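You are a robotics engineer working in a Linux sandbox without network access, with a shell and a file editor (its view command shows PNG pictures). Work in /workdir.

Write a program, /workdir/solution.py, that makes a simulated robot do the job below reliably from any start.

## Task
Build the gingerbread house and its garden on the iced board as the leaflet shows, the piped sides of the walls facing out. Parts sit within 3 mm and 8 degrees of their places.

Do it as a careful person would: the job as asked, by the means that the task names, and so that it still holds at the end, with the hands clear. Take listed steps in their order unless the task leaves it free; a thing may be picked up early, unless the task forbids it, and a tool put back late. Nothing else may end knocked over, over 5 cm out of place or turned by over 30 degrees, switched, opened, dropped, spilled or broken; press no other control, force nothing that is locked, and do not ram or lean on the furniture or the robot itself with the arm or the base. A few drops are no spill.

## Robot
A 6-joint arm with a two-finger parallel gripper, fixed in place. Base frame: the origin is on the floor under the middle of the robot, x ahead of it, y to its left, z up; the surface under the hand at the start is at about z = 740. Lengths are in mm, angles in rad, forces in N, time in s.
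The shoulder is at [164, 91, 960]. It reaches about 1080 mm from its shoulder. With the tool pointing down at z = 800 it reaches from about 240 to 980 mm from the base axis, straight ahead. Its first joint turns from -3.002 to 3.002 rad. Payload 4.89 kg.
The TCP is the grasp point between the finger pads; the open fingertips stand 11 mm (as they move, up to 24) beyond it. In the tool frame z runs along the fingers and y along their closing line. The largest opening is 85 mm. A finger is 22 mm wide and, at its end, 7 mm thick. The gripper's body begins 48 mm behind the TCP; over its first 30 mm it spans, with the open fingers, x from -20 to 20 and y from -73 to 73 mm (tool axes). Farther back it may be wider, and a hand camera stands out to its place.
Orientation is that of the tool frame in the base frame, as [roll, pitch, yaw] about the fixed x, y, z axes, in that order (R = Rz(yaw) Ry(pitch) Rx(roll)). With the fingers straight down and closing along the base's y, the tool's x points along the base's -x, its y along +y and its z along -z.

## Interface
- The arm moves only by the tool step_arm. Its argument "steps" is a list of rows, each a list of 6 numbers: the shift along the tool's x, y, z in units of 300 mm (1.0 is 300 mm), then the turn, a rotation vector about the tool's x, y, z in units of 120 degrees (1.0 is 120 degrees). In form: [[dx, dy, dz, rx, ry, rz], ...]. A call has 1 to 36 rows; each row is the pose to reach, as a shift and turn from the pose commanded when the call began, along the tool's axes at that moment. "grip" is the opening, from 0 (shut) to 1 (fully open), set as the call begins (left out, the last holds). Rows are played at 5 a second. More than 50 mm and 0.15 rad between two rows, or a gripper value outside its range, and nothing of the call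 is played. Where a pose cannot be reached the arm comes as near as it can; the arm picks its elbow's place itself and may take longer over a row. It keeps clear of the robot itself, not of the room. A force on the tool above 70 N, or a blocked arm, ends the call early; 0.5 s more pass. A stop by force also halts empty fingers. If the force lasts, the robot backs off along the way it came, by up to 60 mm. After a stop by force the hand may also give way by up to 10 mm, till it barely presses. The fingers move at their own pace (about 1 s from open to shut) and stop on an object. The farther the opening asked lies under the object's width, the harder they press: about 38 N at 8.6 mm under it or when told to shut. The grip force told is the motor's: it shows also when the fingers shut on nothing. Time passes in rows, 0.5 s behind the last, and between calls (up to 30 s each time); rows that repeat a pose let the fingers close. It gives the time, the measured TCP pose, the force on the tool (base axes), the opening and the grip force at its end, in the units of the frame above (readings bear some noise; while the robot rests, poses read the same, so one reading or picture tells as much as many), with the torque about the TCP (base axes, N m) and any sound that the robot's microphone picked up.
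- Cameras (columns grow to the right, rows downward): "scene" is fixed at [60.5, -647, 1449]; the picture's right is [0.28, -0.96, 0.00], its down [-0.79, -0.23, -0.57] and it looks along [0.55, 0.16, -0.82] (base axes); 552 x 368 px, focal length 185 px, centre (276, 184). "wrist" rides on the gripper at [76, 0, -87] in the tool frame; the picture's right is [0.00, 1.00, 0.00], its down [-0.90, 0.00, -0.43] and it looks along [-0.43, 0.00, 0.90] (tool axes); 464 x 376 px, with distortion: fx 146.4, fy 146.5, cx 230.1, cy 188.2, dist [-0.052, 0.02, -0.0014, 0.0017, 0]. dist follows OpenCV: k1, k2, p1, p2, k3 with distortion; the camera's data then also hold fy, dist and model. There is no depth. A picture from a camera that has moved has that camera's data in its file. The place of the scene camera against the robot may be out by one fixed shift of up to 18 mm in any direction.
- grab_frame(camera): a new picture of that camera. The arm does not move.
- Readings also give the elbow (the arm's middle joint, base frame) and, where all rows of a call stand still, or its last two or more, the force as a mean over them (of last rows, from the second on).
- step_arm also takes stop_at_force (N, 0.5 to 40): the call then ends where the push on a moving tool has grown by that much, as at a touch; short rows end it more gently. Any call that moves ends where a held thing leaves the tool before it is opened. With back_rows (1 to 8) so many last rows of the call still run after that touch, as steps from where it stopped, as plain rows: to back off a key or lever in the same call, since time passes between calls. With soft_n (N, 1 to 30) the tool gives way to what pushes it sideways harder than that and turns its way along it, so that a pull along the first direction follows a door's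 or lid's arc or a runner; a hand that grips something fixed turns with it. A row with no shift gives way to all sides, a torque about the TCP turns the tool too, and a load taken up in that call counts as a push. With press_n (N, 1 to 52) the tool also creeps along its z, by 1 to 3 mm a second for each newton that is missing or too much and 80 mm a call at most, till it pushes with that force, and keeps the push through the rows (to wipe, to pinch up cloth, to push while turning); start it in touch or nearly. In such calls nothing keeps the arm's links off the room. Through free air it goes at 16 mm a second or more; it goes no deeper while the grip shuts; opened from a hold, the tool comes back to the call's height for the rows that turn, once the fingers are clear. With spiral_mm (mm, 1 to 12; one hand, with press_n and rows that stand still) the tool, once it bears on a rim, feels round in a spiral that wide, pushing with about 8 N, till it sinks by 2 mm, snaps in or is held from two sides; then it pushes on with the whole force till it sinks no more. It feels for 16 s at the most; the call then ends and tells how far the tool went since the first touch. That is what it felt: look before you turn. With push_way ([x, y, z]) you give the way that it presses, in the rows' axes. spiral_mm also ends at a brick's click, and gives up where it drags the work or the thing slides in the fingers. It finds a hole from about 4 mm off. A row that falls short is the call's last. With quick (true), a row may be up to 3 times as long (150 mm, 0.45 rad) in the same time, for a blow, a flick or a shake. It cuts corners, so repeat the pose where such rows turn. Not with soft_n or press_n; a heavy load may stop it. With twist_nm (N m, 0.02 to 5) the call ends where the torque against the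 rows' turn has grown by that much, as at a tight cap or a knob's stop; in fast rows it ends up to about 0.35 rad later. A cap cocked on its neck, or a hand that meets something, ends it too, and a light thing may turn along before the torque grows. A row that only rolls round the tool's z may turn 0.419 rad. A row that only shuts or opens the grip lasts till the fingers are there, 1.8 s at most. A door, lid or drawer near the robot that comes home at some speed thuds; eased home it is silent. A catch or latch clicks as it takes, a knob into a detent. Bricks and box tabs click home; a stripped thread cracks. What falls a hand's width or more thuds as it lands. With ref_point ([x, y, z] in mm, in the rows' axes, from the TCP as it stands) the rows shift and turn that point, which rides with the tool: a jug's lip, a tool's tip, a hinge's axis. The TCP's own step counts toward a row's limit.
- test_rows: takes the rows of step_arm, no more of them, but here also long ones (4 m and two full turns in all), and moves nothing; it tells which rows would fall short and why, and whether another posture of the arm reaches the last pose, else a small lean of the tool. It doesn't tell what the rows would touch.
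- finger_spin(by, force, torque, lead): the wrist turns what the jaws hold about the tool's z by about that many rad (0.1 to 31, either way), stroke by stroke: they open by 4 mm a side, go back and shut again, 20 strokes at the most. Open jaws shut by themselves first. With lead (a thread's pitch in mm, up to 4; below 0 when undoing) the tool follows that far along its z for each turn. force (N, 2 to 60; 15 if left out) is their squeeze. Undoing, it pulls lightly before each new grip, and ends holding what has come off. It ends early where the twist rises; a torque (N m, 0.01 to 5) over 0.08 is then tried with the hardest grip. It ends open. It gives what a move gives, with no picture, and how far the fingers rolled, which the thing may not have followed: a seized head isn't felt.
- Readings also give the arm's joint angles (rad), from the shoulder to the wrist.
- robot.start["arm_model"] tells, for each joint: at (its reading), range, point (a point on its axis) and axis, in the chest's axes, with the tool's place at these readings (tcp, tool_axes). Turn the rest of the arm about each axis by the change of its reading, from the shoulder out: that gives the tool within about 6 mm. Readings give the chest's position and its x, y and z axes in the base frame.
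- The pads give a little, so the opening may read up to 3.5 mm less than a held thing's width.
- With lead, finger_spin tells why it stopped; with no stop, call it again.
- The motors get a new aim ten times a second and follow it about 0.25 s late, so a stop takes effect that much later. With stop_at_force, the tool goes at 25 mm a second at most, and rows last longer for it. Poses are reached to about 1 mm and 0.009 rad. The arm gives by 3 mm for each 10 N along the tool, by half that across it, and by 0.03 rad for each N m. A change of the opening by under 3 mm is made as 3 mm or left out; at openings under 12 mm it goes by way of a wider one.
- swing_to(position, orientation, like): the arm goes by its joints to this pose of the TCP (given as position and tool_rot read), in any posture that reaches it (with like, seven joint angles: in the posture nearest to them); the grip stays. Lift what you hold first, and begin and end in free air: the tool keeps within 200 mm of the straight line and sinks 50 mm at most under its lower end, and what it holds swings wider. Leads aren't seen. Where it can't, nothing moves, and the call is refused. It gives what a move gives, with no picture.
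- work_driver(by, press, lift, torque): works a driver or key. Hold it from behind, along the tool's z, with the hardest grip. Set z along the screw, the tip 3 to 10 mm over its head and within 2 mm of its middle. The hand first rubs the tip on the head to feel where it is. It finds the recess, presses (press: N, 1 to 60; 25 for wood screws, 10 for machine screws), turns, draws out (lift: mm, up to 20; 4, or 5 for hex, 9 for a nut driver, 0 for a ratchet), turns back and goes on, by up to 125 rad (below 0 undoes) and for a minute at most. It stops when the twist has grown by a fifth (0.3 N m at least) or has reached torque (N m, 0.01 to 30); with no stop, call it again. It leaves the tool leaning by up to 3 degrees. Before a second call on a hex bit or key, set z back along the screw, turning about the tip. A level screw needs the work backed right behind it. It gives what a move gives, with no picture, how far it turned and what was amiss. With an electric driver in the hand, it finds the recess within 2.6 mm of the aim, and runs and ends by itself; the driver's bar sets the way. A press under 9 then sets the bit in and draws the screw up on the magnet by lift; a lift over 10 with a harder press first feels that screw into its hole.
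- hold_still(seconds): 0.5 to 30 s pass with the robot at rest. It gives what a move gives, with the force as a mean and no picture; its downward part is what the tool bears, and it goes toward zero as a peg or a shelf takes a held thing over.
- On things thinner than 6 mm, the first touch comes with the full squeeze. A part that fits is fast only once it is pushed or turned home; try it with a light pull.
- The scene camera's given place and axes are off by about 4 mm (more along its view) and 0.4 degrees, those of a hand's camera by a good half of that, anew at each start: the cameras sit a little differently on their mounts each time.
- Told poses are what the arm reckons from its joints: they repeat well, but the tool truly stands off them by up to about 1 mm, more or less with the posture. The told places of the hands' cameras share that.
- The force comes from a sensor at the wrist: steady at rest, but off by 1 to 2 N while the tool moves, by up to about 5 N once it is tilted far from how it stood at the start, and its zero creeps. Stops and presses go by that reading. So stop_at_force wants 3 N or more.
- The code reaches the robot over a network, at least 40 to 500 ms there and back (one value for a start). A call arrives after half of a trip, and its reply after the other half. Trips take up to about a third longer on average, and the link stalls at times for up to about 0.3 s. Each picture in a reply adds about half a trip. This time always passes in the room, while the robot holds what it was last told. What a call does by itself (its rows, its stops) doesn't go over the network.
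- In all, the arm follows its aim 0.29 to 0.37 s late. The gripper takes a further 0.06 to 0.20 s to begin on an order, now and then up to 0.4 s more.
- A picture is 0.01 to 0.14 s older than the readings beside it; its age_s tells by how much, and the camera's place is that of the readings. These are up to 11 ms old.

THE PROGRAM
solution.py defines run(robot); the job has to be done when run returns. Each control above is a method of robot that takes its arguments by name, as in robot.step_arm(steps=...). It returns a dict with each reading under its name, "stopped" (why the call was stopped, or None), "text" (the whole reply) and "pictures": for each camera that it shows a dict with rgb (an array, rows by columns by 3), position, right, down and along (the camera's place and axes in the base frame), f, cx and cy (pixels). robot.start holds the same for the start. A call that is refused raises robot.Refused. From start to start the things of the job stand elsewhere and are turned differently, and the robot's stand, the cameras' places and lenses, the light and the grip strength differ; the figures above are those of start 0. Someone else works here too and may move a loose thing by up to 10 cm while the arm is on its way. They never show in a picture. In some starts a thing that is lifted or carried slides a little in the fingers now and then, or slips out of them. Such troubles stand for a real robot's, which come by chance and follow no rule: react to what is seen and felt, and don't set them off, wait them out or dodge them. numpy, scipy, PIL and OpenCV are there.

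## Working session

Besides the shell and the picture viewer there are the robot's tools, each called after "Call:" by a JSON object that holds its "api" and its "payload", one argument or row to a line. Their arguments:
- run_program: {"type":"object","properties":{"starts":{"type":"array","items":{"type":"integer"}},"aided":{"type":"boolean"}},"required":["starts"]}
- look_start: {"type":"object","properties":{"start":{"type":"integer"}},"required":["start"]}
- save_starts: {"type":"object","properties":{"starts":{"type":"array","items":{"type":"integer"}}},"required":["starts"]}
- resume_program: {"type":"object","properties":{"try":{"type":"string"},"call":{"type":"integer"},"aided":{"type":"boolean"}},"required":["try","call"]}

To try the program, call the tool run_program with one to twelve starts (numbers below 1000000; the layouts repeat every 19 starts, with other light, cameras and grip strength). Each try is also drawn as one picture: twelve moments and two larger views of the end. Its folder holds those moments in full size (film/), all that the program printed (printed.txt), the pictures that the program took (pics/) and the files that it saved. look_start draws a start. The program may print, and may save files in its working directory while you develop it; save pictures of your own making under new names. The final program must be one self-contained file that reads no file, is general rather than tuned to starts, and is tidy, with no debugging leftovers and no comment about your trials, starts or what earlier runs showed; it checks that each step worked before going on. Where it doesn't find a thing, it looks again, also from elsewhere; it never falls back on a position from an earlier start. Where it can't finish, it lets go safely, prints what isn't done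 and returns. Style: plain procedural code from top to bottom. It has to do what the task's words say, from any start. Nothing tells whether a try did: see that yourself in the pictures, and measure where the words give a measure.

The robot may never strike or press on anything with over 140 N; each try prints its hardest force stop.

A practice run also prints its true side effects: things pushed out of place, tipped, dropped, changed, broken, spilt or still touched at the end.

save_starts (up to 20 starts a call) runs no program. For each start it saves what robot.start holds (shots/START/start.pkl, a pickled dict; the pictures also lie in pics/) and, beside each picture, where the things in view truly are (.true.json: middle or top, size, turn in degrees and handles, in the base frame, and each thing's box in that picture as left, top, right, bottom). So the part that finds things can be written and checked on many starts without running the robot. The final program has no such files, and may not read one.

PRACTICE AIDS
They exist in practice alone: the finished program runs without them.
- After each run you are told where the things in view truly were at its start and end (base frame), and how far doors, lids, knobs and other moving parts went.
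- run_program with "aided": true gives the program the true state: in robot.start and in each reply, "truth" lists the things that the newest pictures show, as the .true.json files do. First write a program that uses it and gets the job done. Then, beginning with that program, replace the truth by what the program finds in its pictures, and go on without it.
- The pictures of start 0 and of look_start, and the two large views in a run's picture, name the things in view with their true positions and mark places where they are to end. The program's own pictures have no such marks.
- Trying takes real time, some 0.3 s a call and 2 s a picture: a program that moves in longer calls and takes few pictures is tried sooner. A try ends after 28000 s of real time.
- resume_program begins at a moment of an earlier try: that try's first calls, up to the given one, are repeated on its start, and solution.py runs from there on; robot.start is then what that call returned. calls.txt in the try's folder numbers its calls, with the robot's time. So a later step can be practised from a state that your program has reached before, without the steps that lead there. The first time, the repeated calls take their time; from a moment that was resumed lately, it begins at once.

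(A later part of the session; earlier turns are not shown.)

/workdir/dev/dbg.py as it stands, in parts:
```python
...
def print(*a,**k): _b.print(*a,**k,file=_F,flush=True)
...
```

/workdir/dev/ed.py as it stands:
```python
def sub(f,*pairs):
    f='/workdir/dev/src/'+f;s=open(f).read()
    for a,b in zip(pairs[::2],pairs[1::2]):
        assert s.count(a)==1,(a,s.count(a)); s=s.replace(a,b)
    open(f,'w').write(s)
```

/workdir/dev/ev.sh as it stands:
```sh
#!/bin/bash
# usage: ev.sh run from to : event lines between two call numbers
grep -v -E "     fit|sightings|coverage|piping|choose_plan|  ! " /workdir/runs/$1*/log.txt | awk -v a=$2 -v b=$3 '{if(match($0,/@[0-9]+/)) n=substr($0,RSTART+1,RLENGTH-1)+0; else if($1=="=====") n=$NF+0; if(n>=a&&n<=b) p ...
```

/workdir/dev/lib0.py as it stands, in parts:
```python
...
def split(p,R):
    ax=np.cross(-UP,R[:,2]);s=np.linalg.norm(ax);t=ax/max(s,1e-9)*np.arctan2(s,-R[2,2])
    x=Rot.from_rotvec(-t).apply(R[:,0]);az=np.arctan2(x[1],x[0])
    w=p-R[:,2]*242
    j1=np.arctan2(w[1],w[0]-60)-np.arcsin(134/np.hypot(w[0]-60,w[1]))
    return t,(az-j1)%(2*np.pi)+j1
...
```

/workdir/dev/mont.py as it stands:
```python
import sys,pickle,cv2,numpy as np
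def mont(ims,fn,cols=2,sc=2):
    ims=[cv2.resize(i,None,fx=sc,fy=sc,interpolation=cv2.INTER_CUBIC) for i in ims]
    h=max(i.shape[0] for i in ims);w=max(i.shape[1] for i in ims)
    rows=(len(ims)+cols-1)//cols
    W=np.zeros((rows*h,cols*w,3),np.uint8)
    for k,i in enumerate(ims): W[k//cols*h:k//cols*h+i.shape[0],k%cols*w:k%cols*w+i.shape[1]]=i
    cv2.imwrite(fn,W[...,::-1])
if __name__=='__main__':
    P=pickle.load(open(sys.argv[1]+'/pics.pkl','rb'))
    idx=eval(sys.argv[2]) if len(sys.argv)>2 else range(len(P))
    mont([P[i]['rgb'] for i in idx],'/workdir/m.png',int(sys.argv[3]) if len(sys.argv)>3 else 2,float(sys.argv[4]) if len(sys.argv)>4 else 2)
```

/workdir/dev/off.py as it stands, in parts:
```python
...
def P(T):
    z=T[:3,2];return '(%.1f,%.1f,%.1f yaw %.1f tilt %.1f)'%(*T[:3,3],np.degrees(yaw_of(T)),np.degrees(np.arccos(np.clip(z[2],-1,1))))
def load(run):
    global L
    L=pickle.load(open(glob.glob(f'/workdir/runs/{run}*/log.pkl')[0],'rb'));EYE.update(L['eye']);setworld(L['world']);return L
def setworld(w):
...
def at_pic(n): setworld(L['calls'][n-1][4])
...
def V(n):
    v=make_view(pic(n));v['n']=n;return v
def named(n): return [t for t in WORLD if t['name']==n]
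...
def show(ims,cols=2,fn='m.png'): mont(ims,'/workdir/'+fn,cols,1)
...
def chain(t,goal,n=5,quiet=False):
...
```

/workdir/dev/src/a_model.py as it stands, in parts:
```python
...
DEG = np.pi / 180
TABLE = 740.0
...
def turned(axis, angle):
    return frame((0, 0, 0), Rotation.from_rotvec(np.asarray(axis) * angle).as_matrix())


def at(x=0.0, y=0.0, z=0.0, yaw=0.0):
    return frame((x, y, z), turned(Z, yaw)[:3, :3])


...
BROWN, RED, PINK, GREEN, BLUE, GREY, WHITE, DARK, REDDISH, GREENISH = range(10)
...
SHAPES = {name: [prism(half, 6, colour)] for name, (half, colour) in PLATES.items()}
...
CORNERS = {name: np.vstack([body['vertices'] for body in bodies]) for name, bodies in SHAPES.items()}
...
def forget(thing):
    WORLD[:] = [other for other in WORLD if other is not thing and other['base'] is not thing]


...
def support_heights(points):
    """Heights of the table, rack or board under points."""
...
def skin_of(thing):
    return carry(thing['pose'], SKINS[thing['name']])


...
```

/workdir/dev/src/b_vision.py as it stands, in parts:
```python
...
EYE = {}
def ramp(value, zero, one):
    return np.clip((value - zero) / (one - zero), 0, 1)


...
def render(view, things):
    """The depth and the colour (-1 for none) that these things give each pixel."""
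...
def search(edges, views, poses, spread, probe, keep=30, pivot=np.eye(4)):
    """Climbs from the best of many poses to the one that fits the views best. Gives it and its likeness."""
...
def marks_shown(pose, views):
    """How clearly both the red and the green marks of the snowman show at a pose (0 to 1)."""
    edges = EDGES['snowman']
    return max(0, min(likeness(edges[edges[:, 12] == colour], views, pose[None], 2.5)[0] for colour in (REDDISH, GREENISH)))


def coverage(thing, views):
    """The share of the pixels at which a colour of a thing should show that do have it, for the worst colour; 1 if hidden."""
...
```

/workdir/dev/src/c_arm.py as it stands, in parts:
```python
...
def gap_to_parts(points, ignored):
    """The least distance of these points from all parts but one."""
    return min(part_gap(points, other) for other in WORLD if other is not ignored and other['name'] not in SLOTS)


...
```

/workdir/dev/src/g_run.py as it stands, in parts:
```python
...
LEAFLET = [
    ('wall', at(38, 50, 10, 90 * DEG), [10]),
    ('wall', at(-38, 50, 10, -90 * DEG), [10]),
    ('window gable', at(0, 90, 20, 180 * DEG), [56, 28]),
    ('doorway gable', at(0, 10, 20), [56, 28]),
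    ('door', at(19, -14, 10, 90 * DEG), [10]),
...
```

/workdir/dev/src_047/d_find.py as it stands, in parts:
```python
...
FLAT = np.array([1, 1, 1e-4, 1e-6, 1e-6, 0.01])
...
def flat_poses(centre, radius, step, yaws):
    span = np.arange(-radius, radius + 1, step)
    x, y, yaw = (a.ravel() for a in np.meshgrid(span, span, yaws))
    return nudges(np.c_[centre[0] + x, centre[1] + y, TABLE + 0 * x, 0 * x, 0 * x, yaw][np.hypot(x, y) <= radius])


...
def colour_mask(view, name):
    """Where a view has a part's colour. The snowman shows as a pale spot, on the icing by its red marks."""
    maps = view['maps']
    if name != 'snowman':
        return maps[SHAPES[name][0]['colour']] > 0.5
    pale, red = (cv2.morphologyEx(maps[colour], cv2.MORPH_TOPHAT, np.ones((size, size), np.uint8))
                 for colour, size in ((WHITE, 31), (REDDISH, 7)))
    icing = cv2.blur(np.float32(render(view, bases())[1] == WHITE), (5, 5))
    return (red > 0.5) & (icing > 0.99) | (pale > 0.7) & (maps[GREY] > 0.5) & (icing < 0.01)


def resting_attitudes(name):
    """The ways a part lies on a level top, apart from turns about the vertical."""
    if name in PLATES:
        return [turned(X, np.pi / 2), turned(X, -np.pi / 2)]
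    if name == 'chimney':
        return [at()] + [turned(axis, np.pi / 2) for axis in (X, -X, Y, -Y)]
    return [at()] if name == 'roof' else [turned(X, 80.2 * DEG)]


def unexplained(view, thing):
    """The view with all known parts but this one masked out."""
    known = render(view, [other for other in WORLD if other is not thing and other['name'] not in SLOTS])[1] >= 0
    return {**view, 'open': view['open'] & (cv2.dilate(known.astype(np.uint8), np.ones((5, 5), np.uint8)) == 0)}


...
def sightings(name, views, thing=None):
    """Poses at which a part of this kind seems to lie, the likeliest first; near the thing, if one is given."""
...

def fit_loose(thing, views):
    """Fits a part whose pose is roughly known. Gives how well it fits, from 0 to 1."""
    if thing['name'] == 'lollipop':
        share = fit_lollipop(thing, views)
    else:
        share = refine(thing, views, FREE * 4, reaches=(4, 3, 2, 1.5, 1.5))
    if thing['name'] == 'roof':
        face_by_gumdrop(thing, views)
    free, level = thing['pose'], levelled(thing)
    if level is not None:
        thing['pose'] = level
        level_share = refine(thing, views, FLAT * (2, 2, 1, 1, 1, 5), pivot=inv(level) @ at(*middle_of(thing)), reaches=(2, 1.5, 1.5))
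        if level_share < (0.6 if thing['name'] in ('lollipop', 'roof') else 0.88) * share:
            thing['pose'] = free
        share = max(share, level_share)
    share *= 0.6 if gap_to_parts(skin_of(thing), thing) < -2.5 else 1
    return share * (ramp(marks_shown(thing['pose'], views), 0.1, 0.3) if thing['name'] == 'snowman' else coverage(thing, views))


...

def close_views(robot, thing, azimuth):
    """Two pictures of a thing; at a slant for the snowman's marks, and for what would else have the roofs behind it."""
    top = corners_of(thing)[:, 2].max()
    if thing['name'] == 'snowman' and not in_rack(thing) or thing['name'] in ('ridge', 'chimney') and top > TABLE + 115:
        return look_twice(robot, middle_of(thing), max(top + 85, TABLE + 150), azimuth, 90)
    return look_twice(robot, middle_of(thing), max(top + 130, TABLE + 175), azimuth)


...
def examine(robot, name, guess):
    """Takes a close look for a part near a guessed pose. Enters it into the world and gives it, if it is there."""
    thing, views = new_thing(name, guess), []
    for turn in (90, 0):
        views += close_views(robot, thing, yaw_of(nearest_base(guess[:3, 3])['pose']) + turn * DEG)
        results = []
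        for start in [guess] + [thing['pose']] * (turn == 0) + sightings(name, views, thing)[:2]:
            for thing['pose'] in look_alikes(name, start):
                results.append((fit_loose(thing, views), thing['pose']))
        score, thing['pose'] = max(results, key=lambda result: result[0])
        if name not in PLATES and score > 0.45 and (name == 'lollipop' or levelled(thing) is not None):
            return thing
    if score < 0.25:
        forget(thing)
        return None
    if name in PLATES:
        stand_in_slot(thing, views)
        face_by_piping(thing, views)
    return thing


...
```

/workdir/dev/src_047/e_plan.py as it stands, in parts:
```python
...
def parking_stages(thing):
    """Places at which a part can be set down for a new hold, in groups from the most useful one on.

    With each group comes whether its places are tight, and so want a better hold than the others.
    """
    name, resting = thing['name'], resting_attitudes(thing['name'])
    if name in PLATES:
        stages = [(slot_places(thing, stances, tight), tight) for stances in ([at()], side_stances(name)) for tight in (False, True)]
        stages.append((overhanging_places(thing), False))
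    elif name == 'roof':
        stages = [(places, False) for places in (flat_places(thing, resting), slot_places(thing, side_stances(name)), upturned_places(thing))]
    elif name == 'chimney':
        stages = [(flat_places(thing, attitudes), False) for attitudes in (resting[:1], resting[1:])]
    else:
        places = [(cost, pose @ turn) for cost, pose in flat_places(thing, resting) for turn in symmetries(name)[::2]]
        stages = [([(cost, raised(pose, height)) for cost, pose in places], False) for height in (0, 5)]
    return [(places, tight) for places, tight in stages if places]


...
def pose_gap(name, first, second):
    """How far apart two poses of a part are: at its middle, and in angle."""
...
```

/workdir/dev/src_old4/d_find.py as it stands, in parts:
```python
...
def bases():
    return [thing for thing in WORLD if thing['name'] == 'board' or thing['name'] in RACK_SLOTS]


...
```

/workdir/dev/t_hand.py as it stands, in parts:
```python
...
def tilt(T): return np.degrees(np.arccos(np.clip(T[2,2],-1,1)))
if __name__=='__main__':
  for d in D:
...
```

```bash
cd /workdir && sed -n 95,215p dev/src/a_model.py; ls dev/*.py | tr '\n' ' '; grep -c . runs/047_start339/log.txt; dev/ev.sh 047_start339 196 260
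```

```text
    """A closed mesh, with sample points along its outer edges."""
    vertices = np.asarray(vertices, float)
    normals = np.array([unit(np.cross(vertices[f], vertices[np.roll(f, -1)]).sum(0)) for f in faces])
    owner = {(a, b): k for k, f in enumerate(faces) for a, b in zip(f, np.roll(f, -1))}
    edges = []
    for (a, b), k in owner.items():
        side, n1, n2 = vertices[b] - vertices[a], normals[k], normals[owner[b, a]]
        if a < b and np.cross(n1, n2) @ side > -1e-6:
            count = int(np.ceil(np.linalg.norm(side) / spacing))
            edges += [np.r_[vertices[a] + side * (i + 0.5) / count, side / count, n1, n2, colour, core]
                      for i in range(count)]
    return {'vertices': vertices, 'faces': faces, 'normals': normals, 'edges': np.array(edges), 'colour': colour}


def distance_map(outline):
    """A function that gives the distance of 2D points from a polygon, negative inside."""
    corner = np.min(outline, 0) - 30
    size = np.ceil((np.max(outline, 0) + 30 - corner) * 4).astype(int)
    mask = cv2.fillPoly(np.zeros(size[::-1], np.uint8), [np.round((outline - corner) * 4).astype(np.int32)], 1)
    distances = (cv2.distanceTransform(1 - mask, cv2.DIST_L2, 5) - cv2.distanceTransform(mask, cv2.DIST_L2, 5)) / 4

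    def distance(points):
        u, v = np.clip((points - corner) * 4 + 0.5, 0, size - 1).astype(int).T
        return distances[v, u]

    return distance


def prism(half, thickness, colour, core=2.0, spacing=4.0):
    """A slab from the right half of its outline, given as x, z from the foot upward."""
    outline = list(half) + [(-x, z) for x, z in half[::-1] if x > 0]
    n = len(outline)
    vertices = [(x, y, z) for y in (-thickness / 2, thickness / 2) for x, z in outline]
    faces = [list(range(n)), list(range(2 * n - 1, n - 1, -1))]
    faces += [[i, i + n, (i + 1) % n + n, (i + 1) % n] for i in range(n)]
    across = distance_map(outline)

    def distance(points):
        beyond = np.array([across(points[:, ::2]), abs(points[:, 1]) - thickness / 2])
        return np.hypot(*np.maximum(beyond, 0)) + np.minimum(beyond.max(0), 0)

    return {**solid(vertices, faces, colour, core, spacing), 'distance': distance, 'outline': np.float32(outline)}


def block(width, depth, low, high, colour, core, spacing=4.0):
    return prism([(width / 2, low), (width / 2, high)], depth, colour, core, spacing)


def lathe(profile, colour, core, n=14):
    vertices = [heading(2 * np.pi * i / n) * r + Z * z for r, z in profile for i in range(n)]
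    faces = [list(range(n - 1, -1, -1)), list(range(len(vertices) - n, len(vertices)))]
    faces += [[k + i, k + (i + 1) % n, k + (i + 1) % n + n, k + i + n]
              for k in range(0, len(vertices) - n, n) for i in range(n)]
    across = distance_map(profile + [(-r, z) for r, z in profile[::-1]])
    return {**solid(vertices, faces, colour, core),
            'distance': lambda points: across(np.c_[np.hypot(points[:, 0], points[:, 1]), points[:, 2]])}


def patch(pose, width, depth, colour, spacing):
    """Edge samples of a rectangle, a slot or a mark, that shows toward the z of its pose."""
    corners = carry(pose, [(a * width / 2, b * depth / 2, 0) for a, b in ((-1, -1), (1, -1), (1, 1), (-1, 1))])
    edges = solid(corners, [[0, 1, 2, 3], [3, 2, 1, 0]], colour, min(2.0, depth / 2), spacing)['edges']
    for normals in (edges[:, 6:9], edges[:, 9:12]):
        normals[normals @ pose[:3, 2] < 0] = 0
    return edges


def arc(radius, z, first, last, n):
    return [(radius * np.cos(a), z + radius * np.sin(a)) for a in np.linspace(first, last, n) * DEG]


GABLE = [(34.5, 0), (34.5, 28.5), (41.5, 28.5), (41.5, 0), (52, 0), (52, 32.5), (65.5, 48), (59.5, 53), (55, 47.3),
         (3.6, 90), (3.6, 79.5)]
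PLATES = {
    'wall': ([(56, 0), (56, 66), (43.5, 66), (43.5, 38), (36.5, 38), (36.5, 66)], BROWN),
    'window gable': (GABLE, BROWN),
    'doorway gable': (arc(12, 27, 75, 0, 4) + [(12, 0)] + GABLE, BROWN),
    'door': ([(12, 0)] + arc(12, 38, 0, 78, 5), BROWN),
    'ridge': ([(36.5, 0), (36.5, 7), (43.5, 7), (43.5, 0), (58, 0), (58, 37), (10.5, 37), (10.5, 32)], BROWN),
    'forked tree': ([(15, 0), (15, 10), (30, 10), (21, 32), (23.5, 32), (15, 52), (17.5, 52), (9, 70), (3.5, 70),
                     (3.5, 40)], GREEN),
    'pointed tree': ([(3.5, 30), (3.5, 0), (30, 0), (21, 22), (23.5, 22), (15, 42), (17.5, 42), (0, 80)], GREEN),
    'man': ([(12, 0), (12, 10), (14.5, 15), (9, 32), (9, 38.5), (19, 40), (21, 44.5), (16, 50.5)]
            + arc(10, 57.5, -40, 78, 6), BROWN),
    'snowman': ([(10, 0)] + arc(14.5, 25, -46, 68, 7) + arc(10, 48, -50, 45, 5) + [(7, 63)], WHITE),
    'fence': ([(40, 0), (40, 31), (34, 38), (28, 31), (28, 25), (23, 25), (23, 31), (17, 38), (11, 31), (11, 25),
               (6, 25), (6, 31), (0, 38)], BROWN),
}
SHAPES = {name: [prism(half, 6, colour)] for name, (half, colour) in PLATES.items()}
SHAPES.update({
    'roof': [block(116, 66, 0, 6, BROWN, 6), lathe([(8.7, 6), (7.5, 14), (5, 21)], RED, 5)],
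    'chimney': [prism([(3.5, -7.5), (3.5, -14.5), (5.5, -17.5), (10, -17.5), (10, 13.5)], 18, BROWN, 3, 3.0),
                block(22, 20, 13.5, 17.5, WHITE, 2, 3.0)],
    'lollipop': [lathe(arc(9, 0, -78, 78, 8), PINK, 5), lathe([(2, -41), (2, -9)], WHITE, 2, 8)],
    'board': [block(300, 240, 0, BOARD_TOP, WHITE, 40, 20.0), block(320, 260, 0, 4, WHITE, 40, 400.0)],
    'grey rack': [block(260, 300, 0, RACK_TOP, GREY, 15, 12.0)],
    'blue rack': [block(260, 300, 0, RACK_TOP, BLUE, 15, 12.0)],
})
EDGES = {name: np.vstack([body['edges'] for body in bodies]) for name, bodies in SHAPES.items()}
EDGES['snowman'] = np.vstack([EDGES['snowman']] + [
    patch(at(0, 3 * side, z) @ turned(X, -side * np.pi / 2), *mark, 2.0) for side in (1, -1)
    for z, *mark in ((58.6, 13, 2.4, REDDISH), (40.4, 13, 2.4, REDDISH), (31.1, 4, 4, GREENISH), (21.6, 4, 4, GREENISH))])
CORNERS = {name: np.vstack([body['vertices'] for body in bodies]) for name, bodies in SHAPES.items()}
SKINS = {name: np.vstack([CORNERS[name], EDGES[name][:, :3]]) for name in SHAPES}
PIPED = ('wall', 'window gable', 'doorway gable')

# Where each plate stands in its rack.
SHARED_SLOTS = {'wall': (55, 55), 'fence': (65, 0), 'man': (-35, 0), 'pointed tree': (-85, 55), 'forked tree': (-85, 115)}
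RACK_SLOTS = {
    'grey rack': {**SHARED_SLOTS, 'window gable': (50, 115), 'ridge': (55, -50), 'snowman': (-100, 0)},
    'blue rack': {**{name: (-x, y) for name, (x, y) in SHARED_SLOTS.items()}, 'doorway gable': (-50, 115), 'door': (100, 0)},
}

# The slots and holes of the racks and the board: x, y, length along x, length along y.
SLOTS = {rack: [(x, y, 2 * max(a for a, z in PLATES[name][0] if z == 0) + 1, 7) for name, (x, y) in places.items()]
         + [(-85 if rack == 'grey rack' else 85, -110, 5, 5)] for rack, places in RACK_SLOTS.items()}
SLOTS['board'] = [(-38, 50, 7, 113), (38, 50, 7, 113), (-110, 60, 31, 7), (110, 60, 31, 7), (19, -14, 7, 25),
                  (-75, -45, 25, 7), (62, -45, 25, 7), (112, -30, 21, 7), (-95, -100, 81, 7), (95, -100, 81, 7),
                  (-26, -100, 5, 5), (26, -100, 5, 5)]
TOPS = {'board': BOARD_TOP, 'grey rack': RACK_TOP, 'blue rack': RACK_TOP}
SLOT_EDGES = {name: np.vstack([patch(at(x, y, TOPS[name]), width, depth, DARK, 8.0) for x, y, width, depth in slots])
dev/cal.py dev/cam.py dev/dbg.py dev/e1.py dev/e2.py dev/e3.py dev/e4.py dev/e5.py dev/e6.py dev/e7.py dev/e8.py dev/e9.py dev/ed.py dev/lib0.py dev/mkres.py dev/mont.py dev/off.py dev/t_board.py dev/t_chain.py dev/t_chim.py dev/t_drag.py dev/t_exam.py dev/t_flat.py dev/t_grips.py dev/t_hand.py dev/t_hand2.py dev/t_hand3.py dev/t_plan.py dev/t_rough.py dev/t_snow.py dev/t_snow2.py dev/t_stretch.py dev/tr.py dev/x1.py dev/x2.py dev/x3.py dev/x4.py dev/x5.py dev/x_drag.py dev/x_flat.py dev/x_gab.py dev/x_inject.py dev/x_snow.py dev/x_step.py 1495
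 build@196: done [1.6 2.3] 
===== chimney 196
 examine@200: chimney (751,20,750 133/90) None 
 plan@200 cost 7.4 w 22 tool (764,33,770 43/145) goal (460,-393,872 140/0.0) [15, 10, 5]
 take@204: 21 force 12 
 DROP-chim (581,-221,875 53/161)
 examine@219: chimney None None
 examine@231: chimney None None
 examine@239: chimney None None 
 examine@251: chimney None None
```

```bash
cd /workdir && cat dev/t_exam.py; echo ------; cat dev/t_chim.py; echo -----; sed -n 60,90p dev/off.py; nproc
```

```text
exec(open('dev/off.py').read())
import re
KEY={'wall':'wall','window gable':'window','doorway gable':'doorway','door':'biscuit door','ridge':'ridge','forked tree':'forked','pointed tree':'pointed','man':'gingerbread man','snowman':'snowman','fence':'fence','roof':'roof','chimney':'chimney'}
for r in sys.argv[1:]:
    load(r); seen=set()
    for m in re.finditer(r'examine@(\d+): ([a-z ]+) \(([-\d.]+),([-\d.]+),([-\d.]+)',open(glob.glob(f'runs/{r}*/log.txt')[0]).read()):
        n,name,p=int(m[1]),m[2],np.array(m.groups()[2:],float)
        if name not in KEY or n<48: continue
        fs=[f for f in L['fits'] if f['name']==name and f['views'][-1]==n and np.linalg.norm(f['pose'][:3,3]-p)<.3]
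        if not fs: continue
        f=fs[0]; EYE.update(f['eye']); setworld(f['world']); t=min(named(name),key=lambda t:np.linalg.norm(t['pose']-f['pose']))
        tr=[q for k in f['views'] for c in L['calls'][k-2:k] for q in c[2].get('truth',[]) if KEY[name] in q['name']]
        mid=carry(t['pose'],(CORNERS[name].min(0)+CORNERS[name].max(0))/2)
        err=min([np.linalg.norm(mid-q['centre']) for q in tr],default=-1)
        skin=carry(t['pose'],SKINS[name]); lv=support_heights(skin); hi=skin[skin[:,2]>lv+1]
        parts=min(distance_from(SHAPES[o['name']],carry(inv(o['pose']),skin)) for o in WORLD if o is not t and o['name'] not in SLOTS)
        c=coverage(t,[V(k) for k in f['views']])
        if err>3 or err<0 or f['share']*c<.35 or parts<-1: print(r[-3:],n,name[:5],'err %.0f share %.2f cov %.2f parts %.1f floor %.1f'%(err,f['share'],c,parts,(skin[:,2]-lv).min()))
------
exec(open('dev/off.py').read())
ims=[]
for run,p in (('015_start3',(508,-213,771)),('015_start7',(619,-91,771)),('015_start8',(683,-308,751)),('015_start9',(737,-228,771)),('015_start13',(725,-390,750)),('015_start15',(606,-119,771))):
    load(run);vs=[V(n) for n in pics()]
    for t in named('chimney'): forget(t)
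    t0=time.time();print(run,p,[P(q) for q in sightings('chimney',vs[:11])[:4]],round(time.time()-t0))
    w=best_views(vs,np.array(p,float),2)
    s=sightings('chimney',w,2);th=[new_thing('chimney',s[0])]
    _r=refine
    def refine(*a,**k):
        x=_r(*a,**k);print('%.2f'%x,end=' ');return x
    print('  ',fit_loose(th[0],w),P(th[0]['pose']));refine=_r
    for v in w: ims.append(draw(v,th,sc=5,around=p,size=56,gain=1.3))
show(ims,6)
-----
    for t in named('lollipop'):
        c,a=t['pose'][:3,3],t['pose'][:3,2]
        if a[2]<.95:
            t['pose']=pointing(c,a,np.cross(Z,a)); l=levelled(t)
            if l is not None: t['pose']=l
    return named('board')[0]
def calls(a,b):
    for i,(k,kw,q,aim,w) in list(enumerate(L['calls'],1))[a-1:b]:
        if k=='grab_frame': print(i,'pic');continue
        print(i,k,len(kw.get('steps',[])),{x:(round(y*85,1) if x=='grip' else y) for x,y in kw.items() if x!='steps'},'t',q['time_s'],q['position'],'F',q['force'],'o',q['opening'],q['finger_force'],(q.get('stopped') or '')[:50])
def plan_world(k):
    p=[p for p in L['plans'] if p['n']==k][0]; setworld(p['world'])
    return [t for t in named(p['name']) if np.allclose(t['pose'],p['pose'])][0]
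def PL(p): return p and 'cost %.1f w %d tips %s appr %s lean %.0f->%.0f goal %s'%(p['cost'],p['width'],carry(p['hand'],(0,0,tip_length(p['width']))).round(1),p['hand'][:3,2].round(2),np.degrees(np.arccos(min(1,-p['tool'][2,2]))),np.degrees(np.arccos(min(1,-(p['goal']@p['hand'])[2,2]))),P(p['goal']))
def chain(t,goal,n=5,quiet=False):
    out=[]
    for k in range(n):
        t0=time.time(); fence_off_leaflet(); p,d=choose_plan(t,goal,0); out.append(p)
        if not quiet: print('  %.0fs'%(time.time()-t0),d,PL(p))
        if d or not p: return d,out
        t['pose']=own_frame(t['name'],p['goal']); t['base']=None
        if t['name'] in PLATES and t['pose'][2,2]>.99: t['base']=nearest_base(t['pose'][:3,3])
    return False,out
def track(word):
    """prints when the true places of the things named so change"""
    known=[]
    for i,c in enumerate(L['calls'],1):
        for t in c[2].get('truth',[]):
            if word in t['name']:
                p=np.array(t['centre'])
                if not any(np.linalg.norm(p-k)<4 for k in known): known.append(p);print(' ',i,t['name'],p,t['yaw'],t.get('tilt'))
2
```

```bash
cd /workdir && cat > /tmp/v3.py <<'EOF'
exec(open('dev/off.py').read())
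load('047_start340')
f=[f for f in L['fits'] if f['name']=='chimney'][1]; setworld(f['world']); t=named('chimney')[0]
for n in (42,44):
    v=V(n); d,c=render(v,[t]); m=c==0
    print(n,m.sum(),'rgb',np.percentile(v['rgb'][m],[10,50,90],axis=0).round())
    print(' warm',np.percentile(v['maps'][8][m]*.15,[10,25,50,75,90]), 'brown',np.percentile(v['maps'][0][m],[10,25,50,75,90]))
    r,g,b=np.log(np.maximum(cv2.GaussianBlur(v['rgb'],(0,0),.6),0)/EYE['white']+4).transpose(2,0,1); print(' yellow',np.percentile((g-b)[m],[10,25,50,75,90]))
EOF
python /tmp/v3.py; python - <<'EOF'
import glob,re
out=[]
for f in sorted(glob.glob('/workdir/runs/04[2-7]*/log.txt')):
    L=open(f).read().split('\n'); best=None;sh=0
    for l in L:
        m=re.match(r'\s+fit chimney .* share ([\d.]+).*tilt ([\d.]+)',l)
        if m: sh=max(sh,float(m[1])); tilt=float(m[2])
        m=re.match(r'\s+coverage@\d+: chimney ([\d.]+)',l)
        if m:
            c=float(m[1])
            if sh and (best is None or sh*c>best[0]*best[1]): best=(sh,c,round(tilt))
            sh=0
        if re.match(r'\s+examine@\d+: chimney \(',l): out.append((f.split('/')[3][-3:],)+best); break
        if re.match(r'\s+examine@\d+: chimney None',l): best=None
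print(sorted(out,key=lambda x:x[1]*x[2]))
EOF
```

```text
42 195 rgb [[50. 33. 20.]
 [71. 54. 39.]
 [83. 70. 65.]]
 warm [-0.02  0.07  0.2   0.28  0.34] brown [0.   0.   0.   0.   0.54]
 yellow [-0.08 -0.01  0.13  0.24  0.32]
44 224 rgb [[36. 23. 12.]
 [44. 30. 19.]
 [58. 55. 54.]]
 warm [-0.04  0.07  0.24  0.33  0.36] brown [0.   0.   0.   0.46 0.81]
 yellow [-0.09  0.    0.21  0.36  0.43]
[('305', 0.66, 0.44, 0), ('323', 0.77, 0.41, 0), ('321', 0.69, 0.46, 0), ('322', 0.72, 0.45, 0), ('337', 0.73, 0.48, 0), ('313', 0.74, 0.48, 0), ('319', 0.7, 0.51, 0), ('286', 0.72, 0.5, 0), ('318', 0.74, 0.5, 0), ('307', 0.74, 0.56, 0), ('313', 0.77, 0.55, 0), ('269', 0.78, 0.55, 0), ('308', 0.65, 0.67, 0), ('327', 0.69, 0.67, 0), ('266', 0.79, 0.59, 0), ('296', 0.75, 0.63, 0), ('333', 0.82, 0.59, 0), ('332', 0.8, 0.61, 0), ('334', 0.79, 0.65, 0), ('328', 0.78, 0.67, 0), ('316', 0.78, 0.69, 0), ('325', 0.86, 0.65, 1), ('271', 0.84, 0.67, 0), ('315', 0.81, 0.71, 0), ('315', 0.8, 0.72, 0), ('289', 0.81, 0.74, 0), ('310', 0.83, 0.81, 90), ('274', 0.8, 0.89, 90), ('339', 0.8, 0.9, 90), ('312', 0.83, 0.87, 90), ('291', 0.84, 0.88, 90)]
```

```bash
cd /workdir && python - <<'EOF'
exec(open('dev/ed.py').read())
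sub('d_find.py', '''    """Where a view has a part's colour. The snowman shows as a pale spot, on the icing by its red marks."""
    maps = view['maps']
    if name != 'snowman':
        return maps[SHAPES[name][0]['colour']] > 0.5
    pale, red = (cv2.morphologyEx(maps[colour], cv2.MORPH_TOPHAT, np.ones((size, size), np.uint8))
                 for colour, size in ((WHITE, 31), (REDDISH, 7)))
    icing = cv2.blur(np.float32(render(view, bases())[1] == WHITE), (5, 5))
    return (red > 0.5) & (icing > 0.99) | (pale > 0.7) & (maps[GREY] > 0.5) & (icing < 0.01)
''', '''    """Where a view has a part's colour. The chimney's cap and the snowman show as pale spots; on the icing, he shows by his red marks."""
    maps = view['maps']
    if name not in ('snowman', 'chimney'):
        return maps[SHAPES[name][0]['colour']] > 0.5
    pale, red = (cv2.morphologyEx(maps[colour], cv2.MORPH_TOPHAT, np.ones((size, size), np.uint8))
                 for colour, size in ((WHITE, 31), (REDDISH, 7)))
    icing = cv2.blur(np.float32(render(view, bases())[1] == WHITE), (5, 5))
    spots = (pale > 0.7) & (maps[GREY] > 0.5) & (icing < 0.01)
    return spots | (maps[BROWN] > 0.5 if name == 'chimney' else (red > 0.5) & (icing > 0.99))
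''', '''        return [at()] + [turned(axis, np.pi / 2) for axis in (X, -X, Y, -Y)]
''', '''        return [at()] + [turned(axis, np.pi / 2) for axis in (X, -X, Y, -Y)] + [turned(X, np.pi)]
''', '''    share *= 0.6 if gap_to_parts(skin_of(thing), thing) < -2.5 else 1
    return share * (ramp(marks_shown(thing['pose'], views), 0.1, 0.3) if thing['name'] == 'snowman' else coverage(thing, views))
''', '''    if thing['name'] == 'snowman':
        colours = ramp(marks_shown(thing['pose'], views), 0.1, 0.3)
    else:
        # The shaded sides under the chimney's cap hardly show their colour, so a good outline makes up for it.
        colours = max(coverage(thing, views), ramp(share, 0.4, 0.75) * (thing['name'] == 'chimney'))
    return share * colours * (1 if is_resting(thing) else 0.6)
''', '''def fit_loose(thing, views):
''', '''def is_resting(thing):
    """Tells whether a part is believed neither to hang in the air nor to reach into another."""
    skin = skin_of(thing)
    gap = gap_to_parts(skin, thing)
    return gap > -2.5 and min(gap, (skin[:, 2] - support_heights(skin)).min()) < 8


def fit_loose(thing, views):
''', '''def close_views(robot, thing, azimuth):
''', '''def on_its_cap(guess, views):
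    """The best pose near a guessed one for a chimney that stands upside down, and so hides its cap."""
    height = support_heights([guess[:3, 3]])[0] - TABLE + CORNERS['chimney'][:, 2].max()
    poses = flat_poses(guess[:3, 3], 15, 3, np.arange(12) * 15 * DEG) @ at(z=height) @ turned(X, np.pi)
    return search(SHAPES['chimney'][0]['edges'], views, poses, FLAT * (2, 2, 1, 1, 1, 10), 3)[0]


def close_views(robot, thing, azimuth):
''', '''        results = []
        for start in [guess] + [thing['pose']] * (turn == 0) + sightings(name, views, thing)[:2]:
''', '''        starts, results = [guess] + [thing['pose']] * (turn == 0) + sightings(name, views, thing)[:2], []
        if name == 'chimney':
            starts.append(on_its_cap(starts[-1], views))
        for start in starts:
''')
sub('e_plan.py', "(resting[:1], resting[1:])]", "(resting[:1], resting[1:5])]")
EOF
cat > dev/t_chim2.py <<'EOF'
"""replays examine() on logged pictures"""
exec(open('dev/off.py').read())
def replay(run,name,ns,guess=None,drop=True):
    load(run); at_pic(ns[0]); ts=named(name)
    if guess is None: guess=ts[-1]['pose']
    forget(ts[-1])
    it=iter([[V(n) for n in ns[:2]],[V(n) for n in ns[2:]]])
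    globals()['close_views']=lambda *a: next(it)
    sc=[]; f=fit_loose
    def g(t,v): r=f(t,v); sc.append((round(float(r),2),P(t['pose']))); return r
    globals()['fit_loose']=g
    t0=time.time(); t=examine(None,name,guess); globals()['fit_loose']=f
    print(run,ns,t and P(t['pose']),'%.0fs'%(time.time()-t0),sorted(sc)[::-1][:3]); return t
if __name__=='__main__':
    replay('047_start340','chimney',[42,44,46,48]); replay('047_start340','chimney',[68,70,72,74]); replay('047_start340','chimney',[80,82,84,86])
    for ns in ([225,227,229,231],[233,235,237,239],[213,215,217,219]): t=replay('047_start339','chimney',ns)
    board=named('board')[0]; print(chain(t,board['pose']@LEAFLET[8][1])[0])
    load('047_start340')
    for ns in ([51,53],[55,57],[60,62],[64,66],[76,78]):
        at_pic(ns[-1]); [forget(t) for t in named('chimney')]; print(ns,[P(p) for p in sightings('chimney',[V(n) for n in ns])])
EOF
python dev/t_chim2.py
```

```text
047_start340 [42, 44, 46, 48] (590.6,-326.0,771.5 yaw 10.3 tilt 0.0) 4s [(0.45, '(590.6,-326.0,771.5 yaw 10.3 tilt 0.0)'), (0.43, '(590.6,-326.0,771.5 yaw -169.7 tilt 0.0)'), (0.12, '(590.9,-327.5,771.5 yaw -79.9 tilt 0.0)')]
047_start340 [68, 70, 72, 74] None 6s [(0.16, '(743.3,-686.8,760.9 yaw 134.0 tilt 172.1)'), (0.1, '(742.4,-687.7,760.6 yaw 43.1 tilt 174.4)'), (0.07, '(746.8,-686.9,757.5 yaw 16.6 tilt 170.7)')]
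047_start340 [80, 82, 84, 86] (590.4,-325.9,771.5 yaw 10.4 tilt 0.0) 4s [(0.58, '(590.4,-325.9,771.5 yaw 10.4 tilt 0.0)'), (0.15, '(590.6,-327.5,771.5 yaw 100.2 tilt 0.0)'), (0.01, '(596.8,-324.7,771.5 yaw -169.0 tilt 0.0)')]
047_start339 [225, 227, 229, 231] (619.4,-75.0,772.6 yaw 117.7 tilt 178.7) 2s [(0.72, '(619.4,-75.0,772.6 yaw 117.7 tilt 178.7)'), (0.27, '(618.5,-75.7,769.9 yaw 26.7 tilt 173.7)'), (0.03, '(626.6,-72.0,770.2 yaw 43.3 tilt 71.9)')]
047_start339 [233, 235, 237, 239] None 19s [(0.0, '(516.4,-133.5,771.5 yaw -45.2 tilt 180.0)'), (0.0, '(516.4,-132.1,771.5 yaw 45.0 tilt 180.0)'), (0.0, '(451.7,-110.5,757.5 yaw -134.1 tilt 0.0)')]
047_start339 [213, 215, 217, 219] (619.6,-75.2,771.5 yaw 117.9 tilt 180.0) 2s [(0.69, '(619.6,-75.2,771.5 yaw 117.9 tilt 180.0)'), (0.31, '(620.8,-73.8,776.7 yaw 27.0 tilt 172.2)'), (0.05, '(624.2,-71.6,773.2 yaw 179.5 tilt 77.6)')]
  23s False cost 8.2 w 22 tips [ 0.  -0.4  3.7] appr [0.   0.77 0.64] lean 50->40 goal (631.8,-80.2,764.0 yaw 134.9 tilt 90.0)
  0s True cost 7.2 w 22 tips [ 0.  -0.4  4.3] appr [ 0.    0.82 -0.57] lean 35->55 goal (460.1,-393.8,872.0 yaw 140.6 tilt 0.0)
True
[51, 53] ['(217.2,-442.4,742.1 yaw -140.9 tilt 89.5)', '(-1.1,-714.1,769.3 yaw 134.1 tilt 166.6)', '(128.5,-497.9,766.1 yaw 39.8 tilt 143.3)', '(130.0,-491.6,802.7 yaw 36.1 tilt 63.4)', '(274.9,-634.1,756.5 yaw -73.9 tilt 115.6)', '(221.4,-365.8,757.2 yaw -115.9 tilt 137.9)', '(47.3,-759.0,770.5 yaw 145.3 tilt 152.7)', '(67.4,-820.8,753.7 yaw 139.7 tilt 84.7)', '(78.3,-678.8,866.2 yaw 148.1 tilt 68.2)', '(171.7,-881.0,776.8 yaw -19.8 tilt 56.5)']
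[55, 57] ['(273.6,-634.1,755.1 yaw 124.4 tilt 104.7)', '(-3.2,-710.4,770.0 yaw 49.3 tilt 163.9)', '(166.6,-881.9,776.3 yaw -31.1 tilt 137.4)', '(142.1,-453.1,788.9 yaw 137.4 tilt 85.8)', '(12.7,-669.3,755.3 yaw -142.5 tilt 89.8)', '(18.8,-667.5,855.1 yaw 36.9 tilt 19.6)', '(226.2,-694.3,848.0 yaw -43.7 tilt 71.0)', '(204.9,-648.8,815.8 yaw 150.9 tilt 69.7)']
[60, 62] ['(172.7,-496.4,868.3 yaw 36.5 tilt 94.1)', '(-0.4,-714.3,770.9 yaw -46.5 tilt 170.8)', '(151.7,-473.7,767.4 yaw -136.5 tilt 43.0)', '(130.1,-495.1,756.1 yaw -139.0 tilt 25.7)', '(220.4,-370.0,761.8 yaw 166.4 tilt 137.8)', '(267.4,-634.7,766.3 yaw -81.6 tilt 129.7)', '(55.2,-759.2,761.6 yaw -149.1 tilt 57.4)', '(80.6,-685.4,862.6 yaw 146.4 tilt 53.7)', '(74.0,-800.6,771.3 yaw 129.7 tilt 175.8)']
[64, 66] ['(584.7,-830.9,802.2 yaw 14.4 tilt 143.1)', '(507.2,-735.0,871.2 yaw 49.4 tilt 125.7)', '(184.1,-904.0,771.6 yaw -136.9 tilt 6.8)', '(254.1,-662.0,765.5 yaw -44.6 tilt 85.5)', '(43.5,-760.4,772.1 yaw 134.8 tilt 168.0)']
[76, 78] ['(595.7,-321.7,767.2 yaw 22.1 tilt 6.5)', '(494.6,-486.6,851.1 yaw 82.4 tilt 52.7)', '(293.4,-694.3,760.4 yaw 137.4 tilt 100.7)', '(315.7,-466.6,876.7 yaw -130.6 tilt 70.8)', '(284.6,-615.8,881.9 yaw 131.5 tilt 122.5)', '(340.1,-733.5,768.9 yaw -44.1 tilt 174.7)', '(521.5,-271.6,766.7 yaw -25.6 tilt 77.7)', '(192.9,-562.8,865.5 yaw -125.0 tilt 23.1)']
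```

```bash
cd /workdir && cat > /tmp/v4.py <<'EOF'
exec(open('dev/off.py').read())
load('047_start340')
ims=[]
for n in (51,57,66,78):
    at_pic(n); [forget(t) for t in named('chimney')]; v=unexplained(V(n),None)
    m=colour_mask(v,'chimney')&v['open']; im=np.clip(v['rgb'],0,255).astype(np.uint8).copy()
    b=v['maps'][BROWN]>.5
    im[m&b]=(255,0,0); im[m&~b]=(0,255,0); ims.append(cv2.resize(im[:280],None,fx=1.4,fy=1.4))
show(ims,2)
EOF
python /tmp/v4.py
```

```text
(no output)
```

View /workdir/m.png

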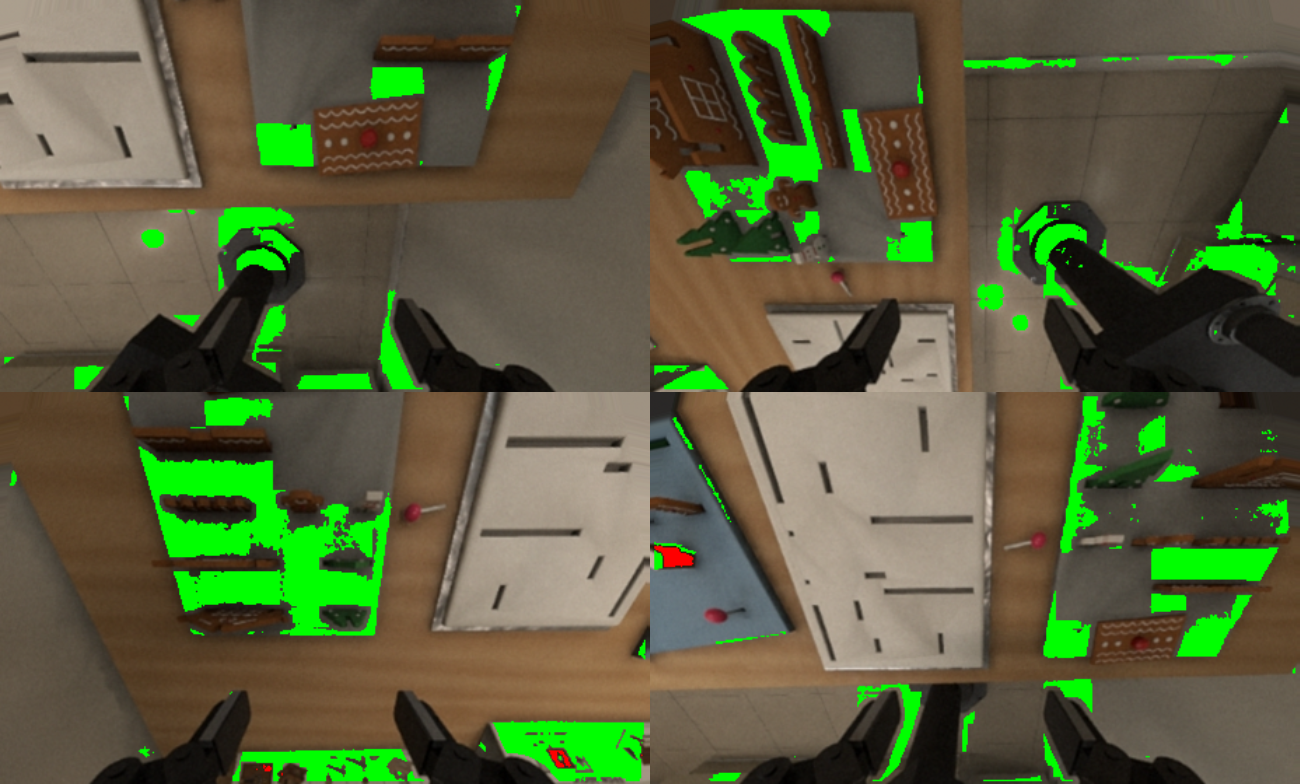

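```bash
cd /workdir && python - <<'EOF'
exec(open('dev/ed.py').read())
sub('d_find.py', '''    """Where a view has a part's colour. The chimney's cap and the snowman show as pale spots; on the icing, he shows by his red marks."""
    maps = view['maps']
    if name not in ('snowman', 'chimney'):
''', '''    """Where a view has a part's colour. The snowman shows as a pale spot, on the icing by its red marks."""
    maps = view['maps']
    if name != 'snowman':
''', '''    spots = (pale > 0.7) & (maps[GREY] > 0.5) & (icing < 0.01)
    return spots | (maps[BROWN] > 0.5 if name == 'chimney' else (red > 0.5) & (icing > 0.99))
''', '''    return (red > 0.5) & (icing > 0.99) | (pale > 0.7) & (maps[GREY] > 0.5) & (icing < 0.01)
''')
EOF
diff dev/src_047/d_find.py dev/src/d_find.py | head -70
cat > dev/t_rest.py <<'EOF'
"""which accepted examine results would not count as resting; and replays chimney examines"""
exec(open('dev/t_chim2.py').read().split("if __name__")[0])
import re
from multiprocessing import Pool
def one(r):
    load(r); out=[]; txt=open(glob.glob(f'runs/{r}*/log.txt')[0]).read(); n_all=0; chim=[]
    for m in re.finditer(r'examine@(\d+): ([a-z ]+) \(([-\d.]+),([-\d.]+),([-\d.]+)',txt):
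        n,name,p=int(m[1]),m[2],np.array(m.groups()[2:],float)
        fs=[f for f in L['fits'] if f['name']==name and f['views'][-1]==n and np.linalg.norm(f['pose'][:3,3]-p)<.3]
        if not fs: continue
        f=fs[0]; setworld(f['world']); t=min(named(name),key=lambda t:np.linalg.norm(t['pose']-f['pose'])); n_all+=1
        skin=skin_of(t); gap=gap_to_parts(skin,t); fl=min(gap,(skin[:,2]-support_heights(skin)).min())
        if fl>4: print('afloat',r,n,name,P(t['pose']),round(fl,1),'share %.2f'%f['share'],flush=True)
        if name=='chimney': chim.append((f['views'],f['pose']))
    for ns,pose in chim[:1]:
        ns=ns if len(ns)==4 else ns+ns
        import io,contextlib
        b=io.StringIO()
        with contextlib.redirect_stdout(b): t=replay(r,'chimney',ns)
        g=t and pose_gap('chimney',t['pose'],pose)
        print('chim',r,g and (round(g[0],1),round(g[1]/DEG,1)),re.findall(r'\((\d\.\d+), ',b.getvalue()),flush=True)
    return n_all
runs=[r.split('/')[1] for r in sorted(glob.glob('runs/04[567]*/log.pkl'))]
with Pool(2) as pool: print(sum(pool.map(one,runs,1)))
EOF
OMP_NUM_THREADS=1 timeout 500 python dev/t_rest.py 2>&1 | sed 's/np.float64//g'
```

```text
130c130
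<         return [at()] + [turned(axis, np.pi / 2) for axis in (X, -X, Y, -Y)]
---
>         return [at()] + [turned(axis, np.pi / 2) for axis in (X, -X, Y, -Y)] + [turned(X, np.pi)]
242a243,249
> def is_resting(thing):
>     """Tells whether a part is believed neither to hang in the air nor to reach into another."""
>     skin = skin_of(thing)
>     gap = gap_to_parts(skin, thing)
>     return gap > -2.5 and min(gap, (skin[:, 2] - support_heights(skin)).min()) < 8
> 
> 
258,259c265,270
<     share *= 0.6 if gap_to_parts(skin_of(thing), thing) < -2.5 else 1
<     return share * (ramp(marks_shown(thing['pose'], views), 0.1, 0.3) if thing['name'] == 'snowman' else coverage(thing, views))
---
>     if thing['name'] == 'snowman':
>         colours = ramp(marks_shown(thing['pose'], views), 0.1, 0.3)
>     else:
>         # The shaded sides under the chimney's cap hardly show their colour, so a good outline makes up for it.
>         colours = max(coverage(thing, views), ramp(share, 0.4, 0.75) * (thing['name'] == 'chimney'))
>     return share * colours * (1 if is_resting(thing) else 0.6)
268a280,286
> def on_its_cap(guess, views):
>     """The best pose near a guessed one for a chimney that stands upside down, and so hides its cap."""
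>     height = support_heights([guess[:3, 3]])[0] - TABLE + CORNERS['chimney'][:, 2].max()
>     poses = flat_poses(guess[:3, 3], 15, 3, np.arange(12) * 15 * DEG) @ at(z=height) @ turned(X, np.pi)
>     return search(SHAPES['chimney'][0]['edges'], views, poses, FLAT * (2, 2, 1, 1, 1, 10), 3)[0]
> 
> 
314,315c332,335
<         results = []
<         for start in [guess] + [thing['pose']] * (turn == 0) + sightings(name, views, thing)[:2]:
---
>         starts, results = [guess] + [thing['pose']] * (turn == 0) + sightings(name, views, thing)[:2], []
>         if name == 'chimney':
>             starts.append(on_its_cap(starts[-1], views))
>         for start in starts:
chim 045_start289 ((0.4), (0.5)) ['0.8', '0.8', '0.41']
chim 045_start291 ((0.0), (0.0)) ['0.84', '0.76', '0.71']
chim 045_start296 ((0.0), (0.0)) ['0.77', '0.39', '0.3']
chim 045_start286 ((0.0), (0.0)) ['0.65', '0.63', '0.63']
chim 046_start307 ((0.6), (0.7)) ['0.57', '0.53', '0.26']
chim 046_start305 ((0.0), (0.0)) ['0.49', '0.47', '0.47']
chim 046_start310 ((0.0), (0.0)) ['0.83', '0.67', '0.1']
chim 046_start308 ((0.0), (0.0)) ['0.44', '0.43', '0.42']
chim 046_start312 ((0.0), (0.0)) ['0.83', '0.52', '0.37']
chim 046_start313 ((0.4), (0.1)) ['0.73', '0.69', '0.24']
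chim 046_start315 ((0.1), (0.6)) ['0.81', '0.81', '0.4']
chim 046_start318 ((0.9), (1.3)) ['0.53', '0.51', '0.21']
chim 046_start316 ((0.2), (0.1)) ['0.78', '0.78', '0.36']
chim 046_start319 ((0.6), (0.7)) ['0.65', '0.57', '0.23']
chim 046_start322 ((0.3), (0.2)) ['0.69', '0.67', '0.17']
chim 047_start313 ((0.1), (0.2)) ['0.64', '0.64', '0.25']
chim 046_start321 ((0.0), (0.0)) ['0.57', '0.56', '0.55']
chim 047_start315 ((0.1), (0.8)) ['0.78', '0.78', '0.36']
chim 047_start323 ((0.0), (0.1)) ['0.62', '0.62', '0.1']
chim 047_start327 ((0.3), (0.9)) ['0.58', '0.58', '0.57']
chim 047_start325 ((0.0), (0.0)) ['0.85', '0.85', '0.85']
chim 047_start328 ((0.2), (0.5)) ['0.78', '0.77', '0.27']
chim 047_start332 ((0.2), (0.6)) ['0.8', '0.8', '0.34']
chim 047_start333 ((0.0), (0.0)) ['0.82', '0.81', '0.28']
chim 047_start334 ((0.3), (0.5)) ['0.79', '0.79', '0.28']
chim 047_start337 ((0.8), (0.4)) ['0.64', '0.58', '0.12']
chim 047_start339 ((0.0), (0.1)) ['0.8', '0.45', '0.27']
490
```

```bash
cd /workdir && dev/ev.sh 047_start323 120 520 150 | grep -v "sink\|take@\|=====" | head -70
```

```text
 DROP-door (701,-366,936 45/179)
 examine@137: doorway gable (745,-334,757 46/90) None
 seek@137: seek-door
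 review@145: none 
 examine@153: doorway gable (745,-334,757 46/90) None
 plan@153 cost 11 w 64 tool (753,-288,773 26/180) goal (339,-473,763 135/90) []
 examine@174: doorway gable (340,-474,763 134/90) None
 plan@174 cost 15 w 54 tool (274,-443,775 -53/135) goal (678,-317,794 -135/74) [10]
 DROP-door (474,-373,928 43/133)
 examine@194: doorway gable (444,-412,763 144/90) None
 seek@194: seek-door
 review@203: none 
 examine@212: doorway gable (444,-412,763 145/90) None
 plan@212 cost 17 w 54 tool (374,-393,775 136/135) goal (187,-873,794 -134/74) [10]
 peck@260: nopeck-door 
 examine@276: doorway gable (439,-423,763 135/90) None
 review@285: none 
 plan@285 cost 19 w 54 tool (374,-393,775 -52/135) goal (678,-317,794 -135/74) [10]
 peck@334: nopeck-door 
 examine@350: doorway gable (514,-374,763 107/90) None
 review@358: none 
 room-door
 examine@362: lollipop (431,-306,748 -107/80) None 
 plan@362 cost 11 w 18 tool (425,-307,768 12/180) goal (557,-237,763 -15/80) []
 examine@377: lollipop (558,-237,762 -15/80) None 
 put_aside@377: aside-loll
 examine@385: doorway gable (514,-374,763 107/90) None
 review@393: none 
 plan@393 cost 18 w 54 tool (471,-319,778 -81/135) goal (717,-363,794 -135/74) [10]
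 peck@436: ok [-3.57 3.22] 
 examine@447: doorway gable (719,-351,794 19/73) None
 review@457: none 
 plan@457 cost 6.3 w 6 tool (759,-304,830 37/136) goal (706,-289,744 -135/0.0) [10]
 examine@476: doorway gable (706,-289,744 -135/0.1) blue rack
 plan@476 cost 3.0 w 6 tool (713,-282,821 -135/165) goal (441,-547,760 -135/0.0) [56, 28]
 build@490: done [1.1 0.2]
 plan@494 cost 4.0 w 6 tool (553,-364,795 -135/179) goal (410,-544,750 134/0.0) [10]
 build@509: done [0.6 0.3] 
 examine@517: roof (48,-654,754 24/0.0) None
 plan@517 cost 7.6 w 66 tool (48,-654,772 -155/180) goal (447,-597,828 -45/40) []
```

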